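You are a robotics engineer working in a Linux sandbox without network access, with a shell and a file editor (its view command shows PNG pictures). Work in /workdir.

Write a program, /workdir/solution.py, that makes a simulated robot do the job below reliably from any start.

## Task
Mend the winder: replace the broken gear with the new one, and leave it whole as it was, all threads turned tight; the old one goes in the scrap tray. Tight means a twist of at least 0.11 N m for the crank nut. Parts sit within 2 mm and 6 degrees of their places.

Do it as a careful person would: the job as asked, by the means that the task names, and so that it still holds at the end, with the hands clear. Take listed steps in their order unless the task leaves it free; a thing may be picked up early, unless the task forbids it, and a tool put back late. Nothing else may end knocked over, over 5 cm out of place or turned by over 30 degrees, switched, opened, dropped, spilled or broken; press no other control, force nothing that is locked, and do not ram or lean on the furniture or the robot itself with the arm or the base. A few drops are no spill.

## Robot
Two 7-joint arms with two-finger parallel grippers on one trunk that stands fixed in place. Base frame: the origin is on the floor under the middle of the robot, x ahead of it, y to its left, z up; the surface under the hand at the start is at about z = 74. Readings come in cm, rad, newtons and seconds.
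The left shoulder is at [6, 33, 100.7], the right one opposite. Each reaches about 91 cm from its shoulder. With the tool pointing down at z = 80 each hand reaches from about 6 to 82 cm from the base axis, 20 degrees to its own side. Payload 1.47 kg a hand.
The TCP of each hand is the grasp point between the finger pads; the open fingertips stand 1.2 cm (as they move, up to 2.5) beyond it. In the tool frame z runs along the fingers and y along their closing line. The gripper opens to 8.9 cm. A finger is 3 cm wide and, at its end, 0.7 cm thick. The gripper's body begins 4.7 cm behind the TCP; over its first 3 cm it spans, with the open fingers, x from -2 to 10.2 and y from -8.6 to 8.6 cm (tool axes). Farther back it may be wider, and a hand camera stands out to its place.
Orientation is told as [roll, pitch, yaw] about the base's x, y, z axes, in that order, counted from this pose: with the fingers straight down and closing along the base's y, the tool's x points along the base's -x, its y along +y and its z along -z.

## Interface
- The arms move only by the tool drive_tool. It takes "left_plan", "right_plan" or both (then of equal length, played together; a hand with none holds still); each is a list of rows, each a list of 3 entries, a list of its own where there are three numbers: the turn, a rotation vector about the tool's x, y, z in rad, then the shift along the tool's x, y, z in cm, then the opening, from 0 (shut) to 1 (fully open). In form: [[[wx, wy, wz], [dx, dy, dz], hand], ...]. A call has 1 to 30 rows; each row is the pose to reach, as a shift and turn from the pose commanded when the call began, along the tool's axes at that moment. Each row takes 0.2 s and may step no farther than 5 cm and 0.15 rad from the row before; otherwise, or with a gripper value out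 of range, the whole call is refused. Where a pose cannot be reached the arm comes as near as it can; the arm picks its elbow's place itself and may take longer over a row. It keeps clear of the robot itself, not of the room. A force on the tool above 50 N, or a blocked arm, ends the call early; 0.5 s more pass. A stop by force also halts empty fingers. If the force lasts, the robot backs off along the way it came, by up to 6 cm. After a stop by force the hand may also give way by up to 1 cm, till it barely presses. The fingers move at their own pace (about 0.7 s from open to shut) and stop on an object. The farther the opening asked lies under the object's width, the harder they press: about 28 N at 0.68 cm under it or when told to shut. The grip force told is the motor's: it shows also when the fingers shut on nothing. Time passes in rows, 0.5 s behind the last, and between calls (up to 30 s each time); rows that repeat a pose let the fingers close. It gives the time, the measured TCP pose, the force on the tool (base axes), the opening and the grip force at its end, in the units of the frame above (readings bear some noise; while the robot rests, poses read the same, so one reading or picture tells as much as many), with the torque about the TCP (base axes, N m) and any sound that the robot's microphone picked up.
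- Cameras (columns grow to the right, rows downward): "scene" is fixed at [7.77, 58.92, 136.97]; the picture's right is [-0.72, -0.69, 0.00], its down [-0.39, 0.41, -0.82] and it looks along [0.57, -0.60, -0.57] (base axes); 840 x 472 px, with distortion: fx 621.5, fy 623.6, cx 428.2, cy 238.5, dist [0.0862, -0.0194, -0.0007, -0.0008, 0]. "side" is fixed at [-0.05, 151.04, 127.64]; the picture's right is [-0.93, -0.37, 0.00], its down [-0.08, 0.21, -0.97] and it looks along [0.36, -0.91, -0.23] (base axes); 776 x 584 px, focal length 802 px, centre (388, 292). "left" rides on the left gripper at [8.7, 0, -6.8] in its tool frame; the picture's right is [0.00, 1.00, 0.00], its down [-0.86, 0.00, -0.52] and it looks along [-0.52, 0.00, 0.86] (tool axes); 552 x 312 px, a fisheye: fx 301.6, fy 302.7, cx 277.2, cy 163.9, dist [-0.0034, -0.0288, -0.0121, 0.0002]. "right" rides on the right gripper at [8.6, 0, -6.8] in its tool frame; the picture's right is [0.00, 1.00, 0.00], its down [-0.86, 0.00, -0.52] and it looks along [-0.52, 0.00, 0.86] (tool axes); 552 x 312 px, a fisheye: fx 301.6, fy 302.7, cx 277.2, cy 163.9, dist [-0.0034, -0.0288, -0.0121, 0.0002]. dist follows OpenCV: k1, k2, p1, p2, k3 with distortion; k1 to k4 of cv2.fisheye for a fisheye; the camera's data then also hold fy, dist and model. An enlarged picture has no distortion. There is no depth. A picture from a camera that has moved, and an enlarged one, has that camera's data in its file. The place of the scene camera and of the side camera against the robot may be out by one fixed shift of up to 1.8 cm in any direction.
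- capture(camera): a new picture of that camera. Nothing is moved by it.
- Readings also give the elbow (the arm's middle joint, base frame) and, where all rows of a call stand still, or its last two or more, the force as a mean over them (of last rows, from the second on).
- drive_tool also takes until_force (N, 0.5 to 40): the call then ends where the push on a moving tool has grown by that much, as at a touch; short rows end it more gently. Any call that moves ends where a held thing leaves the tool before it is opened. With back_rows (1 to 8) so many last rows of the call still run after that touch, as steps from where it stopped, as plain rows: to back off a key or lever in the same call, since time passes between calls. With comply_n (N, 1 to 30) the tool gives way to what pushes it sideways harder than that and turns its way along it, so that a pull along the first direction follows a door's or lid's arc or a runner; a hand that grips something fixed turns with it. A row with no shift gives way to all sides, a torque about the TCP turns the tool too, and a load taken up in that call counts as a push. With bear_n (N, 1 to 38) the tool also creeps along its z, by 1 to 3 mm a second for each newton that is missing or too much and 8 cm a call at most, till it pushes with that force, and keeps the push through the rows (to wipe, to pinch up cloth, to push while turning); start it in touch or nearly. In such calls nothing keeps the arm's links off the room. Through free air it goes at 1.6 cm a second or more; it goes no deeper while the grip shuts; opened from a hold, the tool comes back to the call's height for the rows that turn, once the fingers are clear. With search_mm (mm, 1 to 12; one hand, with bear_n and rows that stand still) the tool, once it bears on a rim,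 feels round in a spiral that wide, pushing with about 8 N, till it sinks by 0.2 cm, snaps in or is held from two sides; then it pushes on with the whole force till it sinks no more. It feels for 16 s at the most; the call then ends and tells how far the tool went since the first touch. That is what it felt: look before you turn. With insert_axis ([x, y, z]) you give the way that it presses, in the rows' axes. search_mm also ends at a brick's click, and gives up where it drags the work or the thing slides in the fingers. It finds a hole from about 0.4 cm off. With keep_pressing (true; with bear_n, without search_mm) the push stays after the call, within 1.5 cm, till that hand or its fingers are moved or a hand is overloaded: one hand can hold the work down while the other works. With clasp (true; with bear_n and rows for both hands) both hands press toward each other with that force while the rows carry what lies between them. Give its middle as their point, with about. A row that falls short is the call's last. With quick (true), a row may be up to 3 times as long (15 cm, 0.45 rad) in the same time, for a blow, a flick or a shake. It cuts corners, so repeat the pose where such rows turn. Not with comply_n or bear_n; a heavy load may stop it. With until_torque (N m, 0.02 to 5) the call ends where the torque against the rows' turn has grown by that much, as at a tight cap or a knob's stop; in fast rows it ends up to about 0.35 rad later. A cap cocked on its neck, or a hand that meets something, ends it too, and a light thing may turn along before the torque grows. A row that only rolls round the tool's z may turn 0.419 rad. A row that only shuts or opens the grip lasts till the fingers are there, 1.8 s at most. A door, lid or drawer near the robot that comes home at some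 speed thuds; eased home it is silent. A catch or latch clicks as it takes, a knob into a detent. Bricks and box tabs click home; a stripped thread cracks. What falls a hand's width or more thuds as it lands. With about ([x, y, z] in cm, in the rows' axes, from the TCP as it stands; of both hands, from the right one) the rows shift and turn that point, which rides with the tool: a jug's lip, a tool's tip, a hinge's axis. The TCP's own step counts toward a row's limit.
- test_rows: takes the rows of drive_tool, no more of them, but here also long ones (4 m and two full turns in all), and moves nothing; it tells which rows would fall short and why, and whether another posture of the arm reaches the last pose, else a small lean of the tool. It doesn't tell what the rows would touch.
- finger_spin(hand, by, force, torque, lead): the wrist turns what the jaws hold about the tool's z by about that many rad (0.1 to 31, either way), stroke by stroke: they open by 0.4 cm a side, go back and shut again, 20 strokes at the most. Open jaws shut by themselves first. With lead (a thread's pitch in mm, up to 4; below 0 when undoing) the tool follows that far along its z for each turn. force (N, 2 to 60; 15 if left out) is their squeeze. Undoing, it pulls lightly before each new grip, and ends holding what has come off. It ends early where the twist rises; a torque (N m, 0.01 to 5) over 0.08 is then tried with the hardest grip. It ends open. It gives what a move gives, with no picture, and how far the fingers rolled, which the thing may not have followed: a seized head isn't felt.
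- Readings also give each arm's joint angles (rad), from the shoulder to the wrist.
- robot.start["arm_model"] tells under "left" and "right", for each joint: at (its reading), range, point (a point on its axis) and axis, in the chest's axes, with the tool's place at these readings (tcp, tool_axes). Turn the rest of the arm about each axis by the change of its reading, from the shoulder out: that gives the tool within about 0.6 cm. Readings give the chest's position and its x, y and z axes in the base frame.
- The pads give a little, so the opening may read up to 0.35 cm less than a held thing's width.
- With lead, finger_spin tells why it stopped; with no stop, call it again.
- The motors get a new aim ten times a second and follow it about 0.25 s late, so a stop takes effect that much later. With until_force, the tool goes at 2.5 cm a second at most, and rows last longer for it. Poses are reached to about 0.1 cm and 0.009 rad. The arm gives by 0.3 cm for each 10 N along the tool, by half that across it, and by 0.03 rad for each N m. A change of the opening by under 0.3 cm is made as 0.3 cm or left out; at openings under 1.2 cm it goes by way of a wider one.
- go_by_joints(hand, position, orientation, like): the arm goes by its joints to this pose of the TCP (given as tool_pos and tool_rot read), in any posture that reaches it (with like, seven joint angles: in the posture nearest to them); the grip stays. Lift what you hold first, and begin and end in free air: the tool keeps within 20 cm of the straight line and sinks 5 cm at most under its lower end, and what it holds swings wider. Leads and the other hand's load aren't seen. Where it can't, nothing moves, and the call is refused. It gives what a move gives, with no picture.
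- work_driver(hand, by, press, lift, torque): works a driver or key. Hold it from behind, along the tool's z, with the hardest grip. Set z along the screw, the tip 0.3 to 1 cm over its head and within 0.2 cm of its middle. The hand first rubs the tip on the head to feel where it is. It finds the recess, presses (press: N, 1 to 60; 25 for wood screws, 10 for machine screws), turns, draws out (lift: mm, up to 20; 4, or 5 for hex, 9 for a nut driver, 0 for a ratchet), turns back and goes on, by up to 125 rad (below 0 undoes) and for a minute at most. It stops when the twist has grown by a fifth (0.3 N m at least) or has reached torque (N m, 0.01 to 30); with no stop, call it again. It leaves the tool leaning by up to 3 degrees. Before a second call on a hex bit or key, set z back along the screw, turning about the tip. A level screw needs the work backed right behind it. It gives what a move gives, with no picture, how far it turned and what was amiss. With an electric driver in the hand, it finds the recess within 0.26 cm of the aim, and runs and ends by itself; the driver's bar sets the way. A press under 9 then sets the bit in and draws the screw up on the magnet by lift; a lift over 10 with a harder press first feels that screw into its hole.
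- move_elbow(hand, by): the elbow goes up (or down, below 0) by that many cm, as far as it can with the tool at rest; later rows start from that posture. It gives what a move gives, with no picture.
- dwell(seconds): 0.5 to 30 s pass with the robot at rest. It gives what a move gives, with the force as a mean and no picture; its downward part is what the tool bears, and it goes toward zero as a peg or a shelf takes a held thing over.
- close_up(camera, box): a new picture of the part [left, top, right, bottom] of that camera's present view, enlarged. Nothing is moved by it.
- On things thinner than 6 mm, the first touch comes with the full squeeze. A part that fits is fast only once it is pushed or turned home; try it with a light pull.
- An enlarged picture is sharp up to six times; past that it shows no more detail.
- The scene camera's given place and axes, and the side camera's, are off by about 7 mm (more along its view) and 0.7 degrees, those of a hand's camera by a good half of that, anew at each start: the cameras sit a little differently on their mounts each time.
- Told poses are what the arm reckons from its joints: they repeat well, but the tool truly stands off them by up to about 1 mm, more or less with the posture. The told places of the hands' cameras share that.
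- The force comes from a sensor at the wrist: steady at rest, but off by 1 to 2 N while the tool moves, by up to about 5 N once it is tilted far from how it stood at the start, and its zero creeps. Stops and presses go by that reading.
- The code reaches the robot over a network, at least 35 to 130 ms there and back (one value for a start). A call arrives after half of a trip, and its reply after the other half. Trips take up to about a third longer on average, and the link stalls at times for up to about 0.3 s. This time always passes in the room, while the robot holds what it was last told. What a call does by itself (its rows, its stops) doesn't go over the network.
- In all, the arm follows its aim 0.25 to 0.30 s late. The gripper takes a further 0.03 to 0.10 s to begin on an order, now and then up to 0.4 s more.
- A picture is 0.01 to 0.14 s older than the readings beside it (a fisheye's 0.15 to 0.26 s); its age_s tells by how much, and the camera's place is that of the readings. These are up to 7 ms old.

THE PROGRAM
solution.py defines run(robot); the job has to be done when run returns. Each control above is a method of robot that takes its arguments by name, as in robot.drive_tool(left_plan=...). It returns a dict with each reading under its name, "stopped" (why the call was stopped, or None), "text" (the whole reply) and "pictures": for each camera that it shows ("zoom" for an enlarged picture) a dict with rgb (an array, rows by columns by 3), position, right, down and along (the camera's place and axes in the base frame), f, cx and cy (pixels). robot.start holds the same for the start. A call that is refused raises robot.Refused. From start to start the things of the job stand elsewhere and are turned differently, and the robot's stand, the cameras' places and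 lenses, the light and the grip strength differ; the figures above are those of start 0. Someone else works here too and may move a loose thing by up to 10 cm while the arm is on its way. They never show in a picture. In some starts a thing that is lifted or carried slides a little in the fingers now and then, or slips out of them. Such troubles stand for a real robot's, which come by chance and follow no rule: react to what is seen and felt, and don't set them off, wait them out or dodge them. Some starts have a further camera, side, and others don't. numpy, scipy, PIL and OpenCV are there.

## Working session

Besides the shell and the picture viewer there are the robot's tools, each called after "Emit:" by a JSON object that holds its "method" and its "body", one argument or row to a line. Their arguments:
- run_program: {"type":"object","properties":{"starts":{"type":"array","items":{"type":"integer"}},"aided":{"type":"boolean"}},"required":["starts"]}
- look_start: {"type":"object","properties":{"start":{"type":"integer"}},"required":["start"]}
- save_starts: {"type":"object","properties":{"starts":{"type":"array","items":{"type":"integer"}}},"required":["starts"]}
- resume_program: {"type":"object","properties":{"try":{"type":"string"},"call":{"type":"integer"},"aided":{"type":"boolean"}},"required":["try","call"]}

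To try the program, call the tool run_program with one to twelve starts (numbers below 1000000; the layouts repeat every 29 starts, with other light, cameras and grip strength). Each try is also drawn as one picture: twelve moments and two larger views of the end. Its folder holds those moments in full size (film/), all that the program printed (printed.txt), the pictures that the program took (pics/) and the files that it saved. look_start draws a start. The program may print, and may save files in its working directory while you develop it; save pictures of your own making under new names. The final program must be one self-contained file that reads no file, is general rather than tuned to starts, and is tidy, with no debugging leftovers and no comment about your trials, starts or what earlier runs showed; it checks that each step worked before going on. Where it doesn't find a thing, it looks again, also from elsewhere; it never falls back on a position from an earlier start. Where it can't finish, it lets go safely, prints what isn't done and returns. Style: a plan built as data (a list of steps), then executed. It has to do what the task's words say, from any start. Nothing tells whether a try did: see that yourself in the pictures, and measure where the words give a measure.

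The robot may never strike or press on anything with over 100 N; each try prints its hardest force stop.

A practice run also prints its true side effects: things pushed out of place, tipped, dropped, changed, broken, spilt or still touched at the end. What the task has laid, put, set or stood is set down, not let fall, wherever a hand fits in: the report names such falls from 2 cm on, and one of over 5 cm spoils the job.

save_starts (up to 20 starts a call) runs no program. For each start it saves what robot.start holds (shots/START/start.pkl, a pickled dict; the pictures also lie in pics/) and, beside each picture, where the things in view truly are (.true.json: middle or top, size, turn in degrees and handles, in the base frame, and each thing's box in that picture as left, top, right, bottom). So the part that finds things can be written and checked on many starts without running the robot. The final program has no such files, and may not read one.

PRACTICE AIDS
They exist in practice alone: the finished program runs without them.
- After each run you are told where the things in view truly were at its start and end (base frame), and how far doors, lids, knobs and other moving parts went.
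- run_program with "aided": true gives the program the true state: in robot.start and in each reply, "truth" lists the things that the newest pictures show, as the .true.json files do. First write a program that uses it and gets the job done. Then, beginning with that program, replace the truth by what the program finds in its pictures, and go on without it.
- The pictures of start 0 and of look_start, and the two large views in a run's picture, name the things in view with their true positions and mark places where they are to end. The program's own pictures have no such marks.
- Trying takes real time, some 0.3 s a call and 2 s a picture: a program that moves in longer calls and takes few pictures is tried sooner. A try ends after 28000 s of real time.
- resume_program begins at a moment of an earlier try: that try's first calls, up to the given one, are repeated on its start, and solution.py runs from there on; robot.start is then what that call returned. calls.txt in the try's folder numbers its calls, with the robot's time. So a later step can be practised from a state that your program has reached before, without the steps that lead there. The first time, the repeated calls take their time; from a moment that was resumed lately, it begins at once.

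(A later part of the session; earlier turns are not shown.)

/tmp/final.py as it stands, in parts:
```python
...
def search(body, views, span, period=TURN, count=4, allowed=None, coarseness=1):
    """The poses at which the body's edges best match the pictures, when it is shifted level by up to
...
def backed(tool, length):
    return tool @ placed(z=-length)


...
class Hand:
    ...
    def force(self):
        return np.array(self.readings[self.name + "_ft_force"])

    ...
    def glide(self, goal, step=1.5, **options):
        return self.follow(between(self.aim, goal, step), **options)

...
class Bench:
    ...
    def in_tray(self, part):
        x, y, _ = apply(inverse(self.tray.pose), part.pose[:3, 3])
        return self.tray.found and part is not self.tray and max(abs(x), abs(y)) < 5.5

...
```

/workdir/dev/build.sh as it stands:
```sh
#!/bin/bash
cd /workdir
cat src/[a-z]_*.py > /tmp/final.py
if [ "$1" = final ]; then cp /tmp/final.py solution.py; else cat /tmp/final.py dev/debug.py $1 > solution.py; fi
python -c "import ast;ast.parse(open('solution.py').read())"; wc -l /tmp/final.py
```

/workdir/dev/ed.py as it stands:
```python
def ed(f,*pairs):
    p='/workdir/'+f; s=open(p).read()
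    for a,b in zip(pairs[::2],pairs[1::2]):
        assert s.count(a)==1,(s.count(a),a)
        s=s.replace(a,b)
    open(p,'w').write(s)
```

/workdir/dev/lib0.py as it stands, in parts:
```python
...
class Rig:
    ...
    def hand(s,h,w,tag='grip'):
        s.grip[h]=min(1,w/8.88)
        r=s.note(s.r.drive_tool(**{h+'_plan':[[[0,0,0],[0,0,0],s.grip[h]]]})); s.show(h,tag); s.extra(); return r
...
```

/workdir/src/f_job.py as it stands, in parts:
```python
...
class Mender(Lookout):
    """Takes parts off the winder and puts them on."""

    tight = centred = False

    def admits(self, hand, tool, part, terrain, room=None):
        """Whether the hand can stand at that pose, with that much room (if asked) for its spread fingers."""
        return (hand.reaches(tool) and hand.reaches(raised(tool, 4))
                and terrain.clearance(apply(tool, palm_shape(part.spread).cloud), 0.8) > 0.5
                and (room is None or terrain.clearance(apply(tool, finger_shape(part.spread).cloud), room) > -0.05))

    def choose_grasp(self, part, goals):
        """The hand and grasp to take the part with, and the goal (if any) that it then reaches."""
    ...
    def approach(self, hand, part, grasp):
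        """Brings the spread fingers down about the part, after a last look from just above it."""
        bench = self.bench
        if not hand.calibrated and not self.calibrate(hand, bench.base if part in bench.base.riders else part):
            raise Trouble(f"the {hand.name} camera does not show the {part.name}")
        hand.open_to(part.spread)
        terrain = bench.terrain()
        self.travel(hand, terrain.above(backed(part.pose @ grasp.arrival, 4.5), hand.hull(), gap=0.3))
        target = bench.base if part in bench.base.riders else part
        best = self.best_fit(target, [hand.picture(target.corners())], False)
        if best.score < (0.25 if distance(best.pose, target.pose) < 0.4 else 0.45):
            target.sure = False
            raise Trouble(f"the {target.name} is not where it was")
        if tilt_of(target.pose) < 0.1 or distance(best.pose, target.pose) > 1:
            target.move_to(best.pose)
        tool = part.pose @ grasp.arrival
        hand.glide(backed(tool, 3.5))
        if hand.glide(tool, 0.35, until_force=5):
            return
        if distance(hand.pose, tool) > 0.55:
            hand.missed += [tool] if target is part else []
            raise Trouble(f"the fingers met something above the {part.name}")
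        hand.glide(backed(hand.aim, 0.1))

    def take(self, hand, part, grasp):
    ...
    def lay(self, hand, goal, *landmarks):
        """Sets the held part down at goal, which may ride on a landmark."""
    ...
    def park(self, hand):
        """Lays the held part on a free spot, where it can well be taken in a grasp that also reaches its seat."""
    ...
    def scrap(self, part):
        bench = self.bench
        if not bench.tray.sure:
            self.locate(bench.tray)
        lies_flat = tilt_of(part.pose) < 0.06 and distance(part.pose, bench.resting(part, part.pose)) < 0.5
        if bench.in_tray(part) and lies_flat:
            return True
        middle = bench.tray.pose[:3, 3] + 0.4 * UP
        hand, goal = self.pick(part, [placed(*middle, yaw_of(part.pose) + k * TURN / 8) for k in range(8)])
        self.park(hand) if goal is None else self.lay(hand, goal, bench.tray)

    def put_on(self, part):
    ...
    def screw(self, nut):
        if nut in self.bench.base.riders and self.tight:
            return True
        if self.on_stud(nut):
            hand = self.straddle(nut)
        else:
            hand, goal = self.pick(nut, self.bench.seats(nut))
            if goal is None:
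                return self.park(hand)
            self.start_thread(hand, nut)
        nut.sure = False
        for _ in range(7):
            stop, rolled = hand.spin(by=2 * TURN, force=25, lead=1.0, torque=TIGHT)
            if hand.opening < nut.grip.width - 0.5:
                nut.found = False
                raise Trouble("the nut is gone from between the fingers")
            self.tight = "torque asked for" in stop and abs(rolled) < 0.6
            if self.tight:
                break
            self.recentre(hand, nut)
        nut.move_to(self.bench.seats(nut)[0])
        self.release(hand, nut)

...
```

Emit:
{"method": "run_program", "body": {
  "starts": [1000,1001,1002,1003,1004,1005,1006,1007,1008,1009,1010,1011],
  "aided": true
}}

```text
start 1000: the program ran to its end; ended at 215 s after 56 calls; force stops 0; side effects: none; picture: runs/070_start1000/film.png
truly, at the start (base frame, cm): winder base middle [62.6, 22.6, 80.1], turned -91.0 degrees; new gear middle [68.2, -4.4, 76.4], turned 9.0 degrees; spindle pinion middle [62.7, 27.3, 78.3], turned -91.0 degrees; gear guard middle [62.5, 21.5, 78.8], turned -91.0 degrees; winder crank middle [62.4, 15.9, 80.7], turned -91.0 degrees; winding cone middle [62.7, 27.3, 83.3], turned -91.0 degrees; crank nut middle [62.4, 17.7, 80.9], turned -91.0 degrees; broken gear middle [62.4, 17.7, 78.3], turned -91.0 degrees; scrap tray top [49.2, 1.0, 75.2], turned -74.0 degrees; scrap tray middle [49.2, 1.0, 75.8], turned -164.0 degrees; winder parts board middle [58.4, 13.1, 74.4], turned -92.0 degrees
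truly, at the end (base frame, cm): winder base middle [62.6, 22.6, 80.1], turned -91.0 degrees; new gear middle [68.2, -4.4, 76.4], turned 9.0 degrees; spindle pinion middle [62.7, 27.3, 78.3], turned -91.0 degrees; gear guard middle [62.5, 21.5, 78.8], turned -91.0 degrees; winder crank middle [62.4, 15.9, 80.7], turned -91.0 degrees; winding cone middle [62.7, 27.3, 83.3], turned -91.0 degrees; crank nut middle [62.4, 17.7, 80.9], turned -91.0 degrees; broken gear middle [62.4, 17.7, 78.3], turned -91.0 degrees; scrap tray top [49.2, 1.0, 75.2], turned -74.0 degrees; scrap tray middle [49.2, 1.0, 75.8], turned -164.0 degrees; winder parts board middle [58.4, 13.1, 74.4], turned -92.0 degrees; winder leaflet middle [86.0, 17.8, 87.3], turned -88.0 degrees; lavender soap middle [57.0, 70.0, 75.0], turned -95.0 degrees; cedar ring middle [58.0, 78.0, 74.8], turned 90.0 degrees
free z [74.74, 74.79, 74.88, 74.81] | l (51,23,74.79) +0.06  l (69,8,74.79) +0.06  r (51,19,74.79) +0.05  r (60,-5,74.79) +0.05

start 1001: the program ran to its end; ended at 200 s after 52 calls; force stops 0; side effects: none; picture: runs/070_start1001/film.png
truly, at the start (base frame, cm): winder base middle [62.4, 7.7, 80.1], turned -101.0 degrees; new gear middle [73.1, -19.8, 76.4], turned 50.0 degrees; gear guard middle [62.1, 6.6, 78.8], turned -101.0 degrees; winder crank middle [61.1, 1.1, 80.7], turned -101.0 degrees; winding cone middle [63.3, 12.3, 83.3], turned -101.0 degrees; crank nut middle [61.4, 2.9, 80.9], turned -101.0 degrees; broken gear middle [61.4, 2.9, 78.3], turned -101.0 degrees; scrap tray top [59.0, -16.8, 75.2], turned 4.0 degrees; scrap tray middle [59.0, -16.8, 75.8], turned -86.0 degrees; winder parts board middle [63.0, 4.7, 74.4], turned -86.0 degrees
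truly, at the end (base frame, cm): winder base middle [62.4, 7.7, 80.1], turned -101.0 degrees; new gear middle [73.1, -19.8, 76.4], turned 50.0 degrees; gear guard middle [62.1, 6.6, 78.8], turned -101.0 degrees; winder crank middle [61.1, 1.1, 80.7], turned -101.0 degrees; winding cone middle [63.3, 12.3, 83.3], turned -101.0 degrees; crank nut middle [61.4, 2.9, 80.9], turned -101.0 degrees; broken gear middle [61.4, 2.9, 78.3], turned -101.0 degrees; scrap tray top [59.0, -16.8, 75.2], turned 4.0 degrees; winder parts board middle [63.0, 4.7, 74.4], turned -86.0 degrees; scrap tray middle [59.0, -16.8, 75.8], turned -86.0 degrees; winder leaflet middle [92.3, -6.0, 87.3], turned -87.0 degrees; lavender soap middle [62.0, 60.0, 75.0], turned -95.0 degrees; folded jumper middle [45.4, 75.5, 78.3], turned -89.0 degrees; cedar ring middle [63.0, 68.0, 74.8], turned 90.0 degrees; folded jumper middle [46.0, 76.3, 75.8], turned -91.0 degrees; woollens tray middle [43.5, 78.5, 75.1], turned -90.0 degrees
free z [74.76, 74.79, 74.8, 74.79] | l (53,12,74.79) +0.02  l (48,-10,73.99) +0.03  r (53,12,74.79) +0.03  r (70,-5,74.79) +0.04

start 1002: the program ran to its end; ended at 195 s after 53 calls; force stops 0; side effects: none; picture: runs/070_start1002/film.png
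truly, at the start (base frame, cm): winder base middle [60.3, 29.9, 80.1], turned -103.0 degrees; new gear middle [66.8, -10.8, 76.4], turned -20.0 degrees; gear guard middle [60.1, 28.8, 78.8], turned -103.0 degrees; winder crank middle [58.8, 23.4, 80.7], turned -103.0 degrees; winding cone middle [61.4, 34.5, 83.3], turned -103.0 degrees; crank nut middle [59.2, 25.1, 80.9], turned -103.0 degrees; broken gear middle [59.2, 25.1, 78.3], turned -103.0 degrees; scrap tray top [49.7, 8.4, 75.2], turned 155.0 degrees; scrap tray middle [49.7, 8.4, 75.8], turned 65.0 degrees; winder parts board middle [58.0, 17.2, 74.4], turned -93.0 degrees; winder leaflet middle [84.2, 21.0, 87.3], turned -88.0 degrees
truly, at the end (base frame, cm): winder base middle [60.3, 29.9, 80.1], turned -103.0 degrees; new gear middle [66.8, -10.8, 76.4], turned -20.0 degrees; gear guard middle [60.1, 28.8, 78.8], turned -103.0 degrees; winder crank middle [58.8, 23.4, 80.7], turned -103.0 degrees; winding cone middle [61.4, 34.5, 83.3], turned -103.0 degrees; crank nut middle [59.2, 25.1, 80.9], turned -103.0 degrees; broken gear middle [59.2, 25.1, 78.3], turned -103.0 degrees; scrap tray top [49.7, 8.4, 75.2], turned 155.0 degrees; scrap tray middle [49.7, 8.4, 75.8], turned 65.0 degrees; winder parts board middle [58.0, 17.2, 74.4], turned -93.0 degrees; lavender soap middle [57.0, 70.0, 75.0], turned -95.0 degrees; winder leaflet middle [84.2, 21.0, 87.3], turned -88.0 degrees; cedar ring middle [58.0, 78.0, 74.8], turned 90.0 degrees
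free z [74.81, 74.8, 74.97, 74.82] | l (51,33,74.80) -0.01  l (55,-3,74.80) +0.01  r (48,22,74.80) +0.02  r (55,-3,74.80) +0.03

start 1003: the program ran to its end; ended at 197 s after 65 calls; force stops 0; side effects: none; picture: runs/070_start1003/film.png
truly, at the start (base frame, cm): winder base middle [69.6, 15.2, 80.1], turned -73.0 degrees; new gear middle [77.5, -22.9, 76.4], turned 14.0 degrees; gear guard middle [69.9, 14.1, 78.8], turned -73.0 degrees; winder crank middle [71.5, 8.8, 80.7], turned -73.0 degrees; winding cone middle [68.3, 19.7, 83.3], turned -73.0 degrees; crank nut middle [71.0, 10.5, 80.9], turned -73.0 degrees; broken gear middle [71.0, 10.5, 78.3], turned -73.0 degrees; scrap tray top [62.1, -13.5, 75.2], turned -4.0 degrees; scrap tray middle [62.1, -13.5, 75.8], turned -94.0 degrees
truly, at the end (base frame, cm): winder base middle [69.6, 15.2, 80.1], turned -73.0 degrees; new gear middle [77.5, -22.9, 76.4], turned 14.0 degrees; gear guard middle [69.9, 14.1, 78.8], turned -73.0 degrees; winder crank middle [71.5, 8.8, 80.7], turned -73.0 degrees; winding cone middle [68.3, 19.7, 83.3], turned -73.0 degrees; crank nut middle [71.0, 10.5, 80.9], turned -73.0 degrees; broken gear middle [71.0, 10.5, 78.3], turned -73.0 degrees; scrap tray top [62.1, -13.5, 75.2], turned -4.0 degrees; scrap tray middle [62.1, -13.5, 75.8], turned -94.0 degrees; winder parts board middle [69.0, 7.2, 74.4], turned -94.0 degrees; lavender soap middle [67.0, 65.0, 75.0], turned -95.0 degrees; winder leaflet middle [97.3, 17.5, 87.3], turned -88.0 degrees; folded jumper middle [50.4, 80.5, 78.3], turned -89.0 degrees; folded jumper middle [51.0, 81.3, 75.8], turned -91.0 degrees; cedar ring middle [68.0, 73.0, 74.8], turned 90.0 degrees
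free z [74.87, 74.81, 74.79, 74.81] | l (61,9,74.81) +0.06  l (53,30,74.01) +0.06  r (61,9,74.81) +0.01  r (72,-13,74.81) +0.01

start 1004: the program ran to its end; ended at 193 s after 55 calls; force stops 0; side effects: none; picture: runs/070_start1004/film.png
truly, at the start (base frame, cm): winder base middle [60.2, 15.7, 80.1], turned -101.0 degrees; new gear middle [67.3, -15.5, 76.4], turned 10.0 degrees; gear guard middle [60.0, 14.5, 78.8], turned -101.0 degrees; winder crank middle [58.9, 9.0, 80.7], turned -101.0 degrees; winding cone middle [61.2, 20.2, 83.3], turned -101.0 degrees; crank nut middle [59.3, 10.8, 80.9], turned -101.0 degrees; broken gear middle [59.3, 10.8, 78.3], turned -101.0 degrees; scrap tray top [49.9, -6.4, 75.2], turned -135.0 degrees; scrap tray middle [49.9, -6.4, 75.8], turned 135.0 degrees; winder parts board middle [57.6, 7.3, 74.4], turned -94.0 degrees; lavender soap middle [57.0, 60.0, 75.0], turned -95.0 degrees
truly, at the end (base frame, cm): winder base middle [60.2, 15.7, 80.1], turned -101.0 degrees; new gear middle [67.3, -15.5, 76.4], turned 10.0 degrees; gear guard middle [60.0, 14.5, 78.8], turned -101.0 degrees; winder crank middle [58.9, 9.0, 80.7], turned -101.0 degrees; winding cone middle [61.2, 20.2, 83.3], turned -101.0 degrees; crank nut middle [59.3, 10.8, 80.9], turned -101.0 degrees; broken gear middle [59.3, 10.8, 78.3], turned -101.0 degrees; scrap tray top [49.9, -6.4, 75.2], turned -135.0 degrees; winder parts board middle [57.6, 7.3, 74.4], turned -94.0 degrees; scrap tray middle [49.9, -6.4, 75.8], turned 135.0 degrees; winder leaflet middle [87.3, 4.0, 87.3], turned -89.0 degrees; lavender soap middle [57.0, 60.0, 75.0], turned -95.0 degrees; cedar ring middle [58.0, 68.0, 74.8], turned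 90.0 degrees; folded jumper middle [40.4, 75.5, 78.3], turned -89.0 degrees; folded jumper middle [41.0, 76.3, 75.8], turned -91.0 degrees; woollens tray middle [38.5, 78.5, 75.1], turned -90.0 degrees
free z [75.06, 74.83, 74.82, 74.83] | l (50,16,74.83) +0.14  l (67,1,74.83) +0.38  r (50,16,74.83) -0.03  r (67,1,74.83) -0.03

start 1005: the program ran to its end; ended at 195 s after 54 calls; force stops 0; side effects: none; picture: runs/070_start1005/film.png
truly, at the start (base frame, cm): winder base middle [59.3, 9.1, 80.1], turned -65.0 degrees; new gear middle [65.4, -22.1, 76.4], turned -40.0 degrees; gear guard middle [59.8, 8.1, 78.8], turned -65.0 degrees; winder crank middle [62.1, 3.0, 80.7], turned -65.0 degrees; winding cone middle [57.3, 13.4, 83.3], turned -65.0 degrees; crank nut middle [61.3, 4.6, 80.9], turned -65.0 degrees; broken gear middle [61.3, 4.6, 78.3], turned -65.0 degrees; scrap tray top [51.6, -15.1, 75.2], turned -4.0 degrees; scrap tray middle [51.6, -15.1, 75.8], turned -94.0 degrees; winder parts board middle [58.4, 5.7, 74.4], turned -94.0 degrees
truly, at the end (base frame, cm): winder base middle [59.3, 9.1, 80.1], turned -65.0 degrees; new gear middle [65.4, -22.1, 76.4], turned -40.0 degrees; gear guard middle [59.8, 8.1, 78.8], turned -65.0 degrees; winder crank middle [62.1, 3.0, 80.7], turned -65.0 degrees; winding cone middle [57.3, 13.4, 83.3], turned -65.0 degrees; crank nut middle [61.3, 4.6, 80.9], turned -65.0 degrees; broken gear middle [61.3, 4.6, 78.3], turned -65.0 degrees; scrap tray top [51.6, -15.1, 75.2], turned -4.0 degrees; scrap tray middle [51.6, -15.1, 75.8], turned -94.0 degrees; winder parts board middle [58.4, 5.7, 74.4], turned -94.0 degrees; winder leaflet middle [86.0, 9.7, 87.3], turned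 -86.0 degrees; lavender soap middle [57.0, 65.0, 75.0], turned -95.0 degrees; cedar ring middle [58.0, 73.0, 74.8], turned 90.0 degrees; folded jumper middle [40.4, 80.5, 78.3], turned -89.0 degrees; folded jumper middle [41.0, 81.3, 75.8], turned -91.0 degrees
free z [74.85, 74.8, 74.93, 74.84] | l (50,4,74.80) +0.07  l (69,17,74.80) +0.08  r (50,4,74.80) +0.06  r (67,-11,74.80) +0.06

start 1006: the program ran to its end; ended at 194 s after 55 calls; force stops 0; side effects: none; picture: runs/070_start1006/film.png
truly, at the start (base frame, cm): winder base middle [64.9, 11.8, 80.1], turned -85.0 degrees; new gear middle [75.9, -13.5, 76.4], turned 77.0 degrees; gear guard middle [65.0, 10.7, 78.8], turned -85.0 degrees; winder crank middle [65.5, 5.1, 80.7], turned -85.0 degrees; winding cone middle [64.4, 16.4, 83.3], turned -85.0 degrees; crank nut middle [65.3, 6.9, 80.9], turned -85.0 degrees; broken gear middle [65.3, 6.9, 78.3], turned -85.0 degrees; scrap tray top [61.4, -8.7, 75.2], turned -80.0 degrees; scrap tray middle [61.4, -8.7, 75.8], turned -170.0 degrees
truly, at the end (base frame, cm): winder base middle [64.9, 11.8, 80.1], turned -85.0 degrees; new gear middle [75.9, -13.5, 76.4], turned 77.0 degrees; gear guard middle [65.0, 10.7, 78.8], turned -85.0 degrees; winder crank middle [65.5, 5.1, 80.7], turned -85.0 degrees; winding cone middle [64.4, 16.4, 83.3], turned -85.0 degrees; crank nut middle [65.3, 6.9, 80.9], turned -85.0 degrees; broken gear middle [65.3, 6.9, 78.3], turned -85.0 degrees; scrap tray top [61.4, -8.7, 75.2], turned -80.0 degrees; scrap tray middle [61.4, -8.7, 75.8], turned -170.0 degrees; winder parts board middle [65.0, 14.2, 74.4], turned -91.0 degrees; lavender soap middle [62.0, 70.0, 75.0], turned -95.0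 degrees; cedar ring middle [63.0, 78.0, 74.8], turned 90.0 degrees; folded jumper middle [45.4, 85.5, 78.3], turned -89.0 degrees
free z [75.01, 74.84, 74.89, 74.85] | l (55,12,74.84) +0.02  l (45,32,74.04) +0.02  r (55,12,74.84) -0.01  r (49,-10,74.04) -0.00

start 1007: the program ran to its end; ended at 222 s after 60 calls; force stops 0; side effects: none; picture: runs/070_start1007/film.png
truly, at the start (base frame, cm): winder base middle [63.0, 22.1, 80.1], turned -99.0 degrees; new gear middle [73.9, -17.6, 76.4], turned -13.0 degrees; gear guard middle [62.8, 21.0, 78.8], turned -99.0 degrees; winder crank middle [62.0, 15.4, 80.7], turned -99.0 degrees; winding cone middle [63.7, 26.7, 83.3], turned -99.0 degrees; crank nut middle [62.2, 17.2, 80.9], turned -99.0 degrees; broken gear middle [62.2, 17.2, 78.3], turned -99.0 degrees; scrap tray top [63.0, 0.3, 75.2], turned 86.0 degrees; scrap tray middle [63.0, 0.3, 75.8], turned -4.0 degrees; winder parts board middle [62.7, 12.6, 74.4], turned -90.0 degrees
truly, at the end (base frame, cm): winder base middle [63.0, 22.1, 80.1], turned -99.0 degrees; new gear middle [73.9, -17.6, 76.4], turned -13.0 degrees; gear guard middle [62.8, 21.0, 78.8], turned -99.0 degrees; winder crank middle [62.0, 15.4, 80.7], turned -99.0 degrees; winding cone middle [63.7, 26.7, 83.3], turned -99.0 degrees; crank nut middle [62.2, 17.2, 80.9], turned -99.0 degrees; broken gear middle [62.2, 17.2, 78.3], turned -99.0 degrees; scrap tray top [63.0, 0.3, 75.2], turned 86.0 degrees; scrap tray middle [63.0, 0.3, 75.8], turned -4.0 degrees; winder parts board middle [62.7, 12.6, 74.4], turned -90.0 degrees; lavender soap middle [62.0, 65.0, 75.0], turned -95.0 degrees; winder leaflet middle [90.1, 19.1, 87.3], turned -94.0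 degrees; folded jumper middle [45.4, 80.5, 78.3], turned -89.0 degrees; cedar ring middle [63.0, 73.0, 74.8], turned 90.0 degrees; folded jumper middle [46.0, 81.3, 75.8], turned -91.0 degrees; woollens tray middle [43.5, 83.5, 75.1], turned -90.0 degrees
free z [75.05, 74.84, 74.92, 74.85] | l (53,23,74.84) -0.06  l (73,13,74.84) -0.07  r (53,11,74.84) +0.02  r (63,-9,74.84) +0.01

start 1008: the program ran to its end; ended at 175 s after 60 calls; force stops 0; side effects: none; picture: runs/070_start1008/film.png
truly, at the start (base frame, cm): winder base middle [64.3, 9.9, 80.1], turned -103.0 degrees; new gear middle [68.6, -23.2, 76.4], turned 152.0 degrees; gear guard middle [64.1, 8.8, 78.8], turned -103.0 degrees; winder crank middle [62.8, 3.4, 80.7], turned -103.0 degrees; winding cone middle [65.4, 14.5, 83.3], turned -103.0 degrees; crank nut middle [63.2, 5.1, 80.9], turned -103.0 degrees; broken gear middle [63.2, 5.1, 78.3], turned -103.0 degrees; scrap tray top [55.0, -13.7, 75.2], turned -7.0 degrees; scrap tray middle [55.0, -13.7, 75.8], turned -97.0 degrees; winder parts board middle [62.9, 6.7, 74.4], turned -97.0 degrees
truly, at the end (base frame, cm): winder base middle [64.3, 9.9, 80.1], turned -103.0 degrees; new gear middle [68.6, -23.2, 76.4], turned 152.0 degrees; gear guard middle [64.1, 8.8, 78.8], turned -103.0 degrees; winder crank middle [62.8, 3.4, 80.7], turned -103.0 degrees; winding cone middle [65.4, 14.5, 83.3], turned -103.0 degrees; crank nut middle [63.2, 5.1, 80.9], turned -103.0 degrees; broken gear middle [63.2, 5.1, 78.3], turned -103.0 degrees; scrap tray top [55.0, -13.7, 75.2], turned -7.0 degrees; winder parts board middle [62.9, 6.7, 74.4], turned -97.0 degrees; scrap tray middle [55.0, -13.7, 75.8],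 turned -97.0 degrees; winder leaflet middle [92.4, 9.8, 87.3], turned -88.0 degrees; lavender soap middle [62.0, 60.0, 75.0], turned -95.0 degrees; folded jumper middle [45.4, 75.5, 78.3], turned -89.0 degrees; cedar ring middle [63.0, 68.0, 74.8], turned 90.0 degrees; folded jumper middle [46.0, 76.3, 75.8], turned -91.0 degrees; woollens tray middle [43.5, 78.5, 75.1], turned -90.0 degrees
free z [75.02, 74.83, 74.75, 74.81] | l (53,10,74.83) -0.00  l (50,33,74.03) +0.01  r (53,10,74.83) -0.10  r (70,-6,74.83) -0.11

start 1009: the program ran to its end; ended at 187 s after 52 calls; force stops 0; side effects: none; picture: runs/070_start1009/film.png
truly, at the start (base frame, cm): winder base middle [59.5, 20.6, 80.1], turned -80.0 degrees; new gear middle [67.4, -10.1, 76.4], turned 32.0 degrees; gear guard middle [59.7, 19.5, 78.8], turned -80.0 degrees; winder crank middle [60.6, 13.9, 80.7], turned -80.0 degrees; winding cone middle [58.7, 25.2, 83.3], turned -80.0 degrees; crank nut middle [60.3, 15.7, 80.9], turned -80.0 degrees; broken gear middle [60.3, 15.7, 78.3], turned -80.0 degrees; scrap tray top [48.6, -4.2, 75.2], turned -109.0 degrees; scrap tray middle [48.6, -4.2, 75.8], turned 161.0 degrees; winder parts board middle [58.8, 9.1, 74.4], turned -92.0 degrees; winder leaflet middle [86.5, 12.1, 87.3], turned -94.0 degrees
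truly, at the end (base frame, cm): winder base middle [59.5, 20.6, 80.1], turned -80.0 degrees; new gear middle [67.4, -10.1, 76.4], turned 32.0 degrees; gear guard middle [59.7, 19.5, 78.8], turned -80.0 degrees; winder crank middle [60.6, 13.9, 80.7], turned -80.0 degrees; winding cone middle [58.7, 25.2, 83.3], turned -80.0 degrees; crank nut middle [60.3, 15.7, 80.9], turned -80.0 degrees; broken gear middle [60.3, 15.7, 78.3], turned -80.0 degrees; scrap tray top [48.6, -4.2, 75.2], turned -109.0 degrees; winder parts board middle [58.8, 9.1, 74.4], turned -92.0 degrees; scrap tray middle [48.6, -4.2, 75.8], turned 161.0 degrees; winder leaflet middle [86.5, 12.1, 87.3], turned -94.0 degrees; lavender soap middle [57.0, 65.0, 75.0], turned -95.0 degrees; cedar ring middle [58.0, 73.0, 74.8], turned 90.0 degrees; folded jumper middle [40.4, 80.5, 78.3], turned -89.0 degrees; folded jumper middle [41.0, 81.3, 75.8], turned -91.0 degrees
free z [74.74, 74.78, 74.92, 74.8] | l (69,21,74.78) -0.05  l (49,12,74.78) +0.00  r (49,20,74.78) +0.01  r (65,3,74.78) +0.00

start 1010: the program ran to its end; ended at 198 s after 55 calls; force stops 0; side effects: none; picture: runs/070_start1010/film.png
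truly, at the start (base frame, cm): winder base middle [55.9, 8.9, 80.1], turned -97.0 degrees; new gear middle [61.8, -19.7, 76.4], turned 36.0 degrees; gear guard middle [55.8, 7.7, 78.8], turned -97.0 degrees; winder crank middle [55.1, 2.2, 80.7], turned -97.0 degrees; winding cone middle [56.5, 13.5, 83.3], turned -97.0 degrees; crank nut middle [55.3, 4.0, 80.9], turned -97.0 degrees; broken gear middle [55.3, 4.0, 78.3], turned -97.0 degrees; scrap tray top [47.9, -11.5, 75.2], turned -95.0 degrees; scrap tray middle [47.9, -11.5, 75.8], turned 175.0 degrees; winder parts board middle [57.9, 0.3, 74.4], turned -89.0 degrees
truly, at the end (base frame, cm): winder base middle [55.9, 8.9, 80.1], turned -97.0 degrees; new gear middle [61.8, -19.7, 76.4], turned 36.0 degrees; gear guard middle [55.8, 7.7, 78.8], turned -97.0 degrees; winder crank middle [55.1, 2.2, 80.7], turned -97.0 degrees; winding cone middle [56.5, 13.5, 83.3], turned -97.0 degrees; crank nut middle [55.3, 4.0, 80.9], turned -97.0 degrees; broken gear middle [55.3, 4.0, 78.3], turned -97.0 degrees; scrap tray top [47.9, -11.5, 75.2], turned -95.0 degrees; winder parts board middle [57.9, 0.3, 74.4], turned -89.0 degrees; scrap tray middle [47.9, -11.5, 75.8], turned 175.0 degrees; lavender soap middle [57.0, 55.0, 75.0], turned -95.0 degrees; cedar ring middle [58.0, 63.0, 74.8], turned 90.0 degrees; folded jumper middle [40.4, 70.5, 78.3], turned -89.0 degrees; folded jumper middle [41.0, 71.3, 75.8], turned -91.0 degrees; woollens tray middle [38.5, 73.5, 75.1], turned -90.0 degrees; winder leaflet middle [87.0, 6.0, 87.3], turned -92.0 degrees
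free z [74.89, 74.82, 74.87, 74.83] | l (66,9,74.82) +0.11  l (42,9,74.02) +0.08  r (66,3,74.82) +0.06  r (42,9,74.02) +0.04

start 1011: the program ran to its end; ended at 189 s after 61 calls; force stops 0; side effects: none; picture: runs/070_start1011/film.png
truly, at the start (base frame, cm): winder base middle [54.4, 1.0, 80.1], turned -75.0 degrees; new gear middle [69.8, -21.3, 76.4], turned -128.0 degrees; gear guard middle [54.6, -0.1, 78.8], turned -75.0 degrees; winder crank middle [56.1, -5.5, 80.7], turned -75.0 degrees; winding cone middle [53.2, 5.5, 83.3], turned -75.0 degrees; crank nut middle [55.6, -3.8, 80.9], turned -75.0 degrees; broken gear middle [55.6, -3.8, 78.3], turned -75.0 degrees; scrap tray top [54.0, -18.4, 75.2], turned 4.0 degrees; scrap tray middle [54.0, -18.4, 75.8], turned -86.0 degrees; winder parts board middle [58.0, 3.2, 74.4], turned -86.0 degrees
truly, at the end (base frame, cm): winder base middle [54.4, 1.0, 80.1], turned -75.0 degrees; new gear middle [69.8, -21.3, 76.4], turned -128.0 degrees; gear guard middle [54.6, -0.1, 78.8], turned -75.0 degrees; winder crank middle [56.1, -5.5, 80.7], turned -75.0 degrees; winding cone middle [53.2, 5.5, 83.3], turned -75.0 degrees; crank nut middle [55.6, -3.8, 80.9], turned -75.0 degrees; broken gear middle [55.6, -3.8, 78.3], turned -75.0 degrees; scrap tray top [54.0, -18.4, 75.2], turned 4.0 degrees; winder parts board middle [58.0, 3.2, 74.4], turned -86.0 degrees; scrap tray middle [54.0, -18.4, 75.8], turned -86.0 degrees; lavender soap middle [57.0, 65.0, 75.0], turned -95.0 degrees; cedar ring middle [58.0, 73.0, 74.8], turned 90.0 degrees; folded jumper middle [40.4, 80.5, 78.3], turned -89.0 degrees; folded jumper middle [41.0, 81.3, 75.8], turned -91.0 degrees
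free z [75.0, 74.84, 74.75, 74.82] | l (64,2,74.84) -0.07  l (42,0,74.04) -0.05  r (64,2,74.84) -0.04  r (42,0,74.04) -0.04
```

```bash
cd /workdir; python - <<'EOF'
exec(open('dev/ed.py').read())
ed('src/f_job.py', '''        if hand.glide(tool, 0.35, until_force=5):
            return
''', '''        untouched = hand.force[2]
        if hand.glide(tool, 0.35, until_force=5) and hand.force[2] < untouched + 1.3:
            return
''', '''        hand.glide(backed(hand.aim, 0.1))
''', '''        hand.glide(backed(hand.pose, 0.15))
''', '''    tight = centred = False
''', '''    laid = tight = centred = False
''', '''        if bench.in_tray(part) and lies_flat:
            return True
''', '''        if self.laid and bench.in_tray(part) and lies_flat:
            return True
''', '''        self.park(hand) if goal is None else self.lay(hand, goal, bench.tray)
''', '''        if goal is None:
            return self.park(hand)
        self.lay(hand, goal, bench.tray)
        self.laid = True
''')
EOF
diff bak/src_final1/f_job.py src/f_job.py; dev/build.sh
python - <<'EOF'
import glob,re,numpy as np
d=[]
for f in sorted(glob.glob('/workdir/runs/05[36]_*/log.txt')+glob.glob('/workdir/runs/040_*/log.txt')):
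    L=open(f).read().split('\n')
    for i,l in enumerate(L):
        if re.search(r'\] +approach ',l):
            seg=L[i:i+40]
            for j,s in enumerate(seg):
                if "until_force': 5" in s and "drive" in seg[j-1]:
                    a=re.search(r' F \[(.*?)\]',s); b=re.search(r' F \[(.*?)\]',seg[j-1])
                    d.append((float(a.group(1).split(',')[2])-float(b.group(1).split(',')[2]), 'row' in s, l.split()[-2:], f[14:27])); break
x=np.array([v[0] for v in d if not v[1]]); print(len(d), len(x), x.mean(), x.std(), (x>1.3).sum()); print([v for v in d if v[0]>1.3 or v[1]])
EOF
```

```text
273c273
<     tight = centred = False
---
>     laid = tight = centred = False
316c316,317
<         if hand.glide(tool, 0.35, until_force=5):
---
>         untouched = hand.force[2]
>         if hand.glide(tool, 0.35, until_force=5) and hand.force[2] < untouched + 1.3:
321c322
<         hand.glide(backed(hand.aim, 0.1))
---
>         hand.glide(backed(hand.pose, 0.15))
564c565
<         if bench.in_tray(part) and lies_flat:
---
>         if self.laid and bench.in_tray(part) and lies_flat:
568c569,572
<         self.park(hand) if goal is None else self.lay(hand, goal, bench.tray)
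---
>         if goal is None:
>             return self.park(hand)
>         self.lay(hand, goal, bench.tray)
>         self.laid = True
1864 /tmp/final.py
418 417 -0.014868105515587532 0.2844820180170761 1
[(2.0, False, ['left', 'crank'], '040_start137/'), (0.29999999999999993, True, ['left', 'nut'], '056_start185/')]
```

```bash
cd /workdir; sed -i 's/untouched + 1.3:/untouched + 1:/' src/f_job.py; dev/build.sh
```

```text
1864 /tmp/final.py
```

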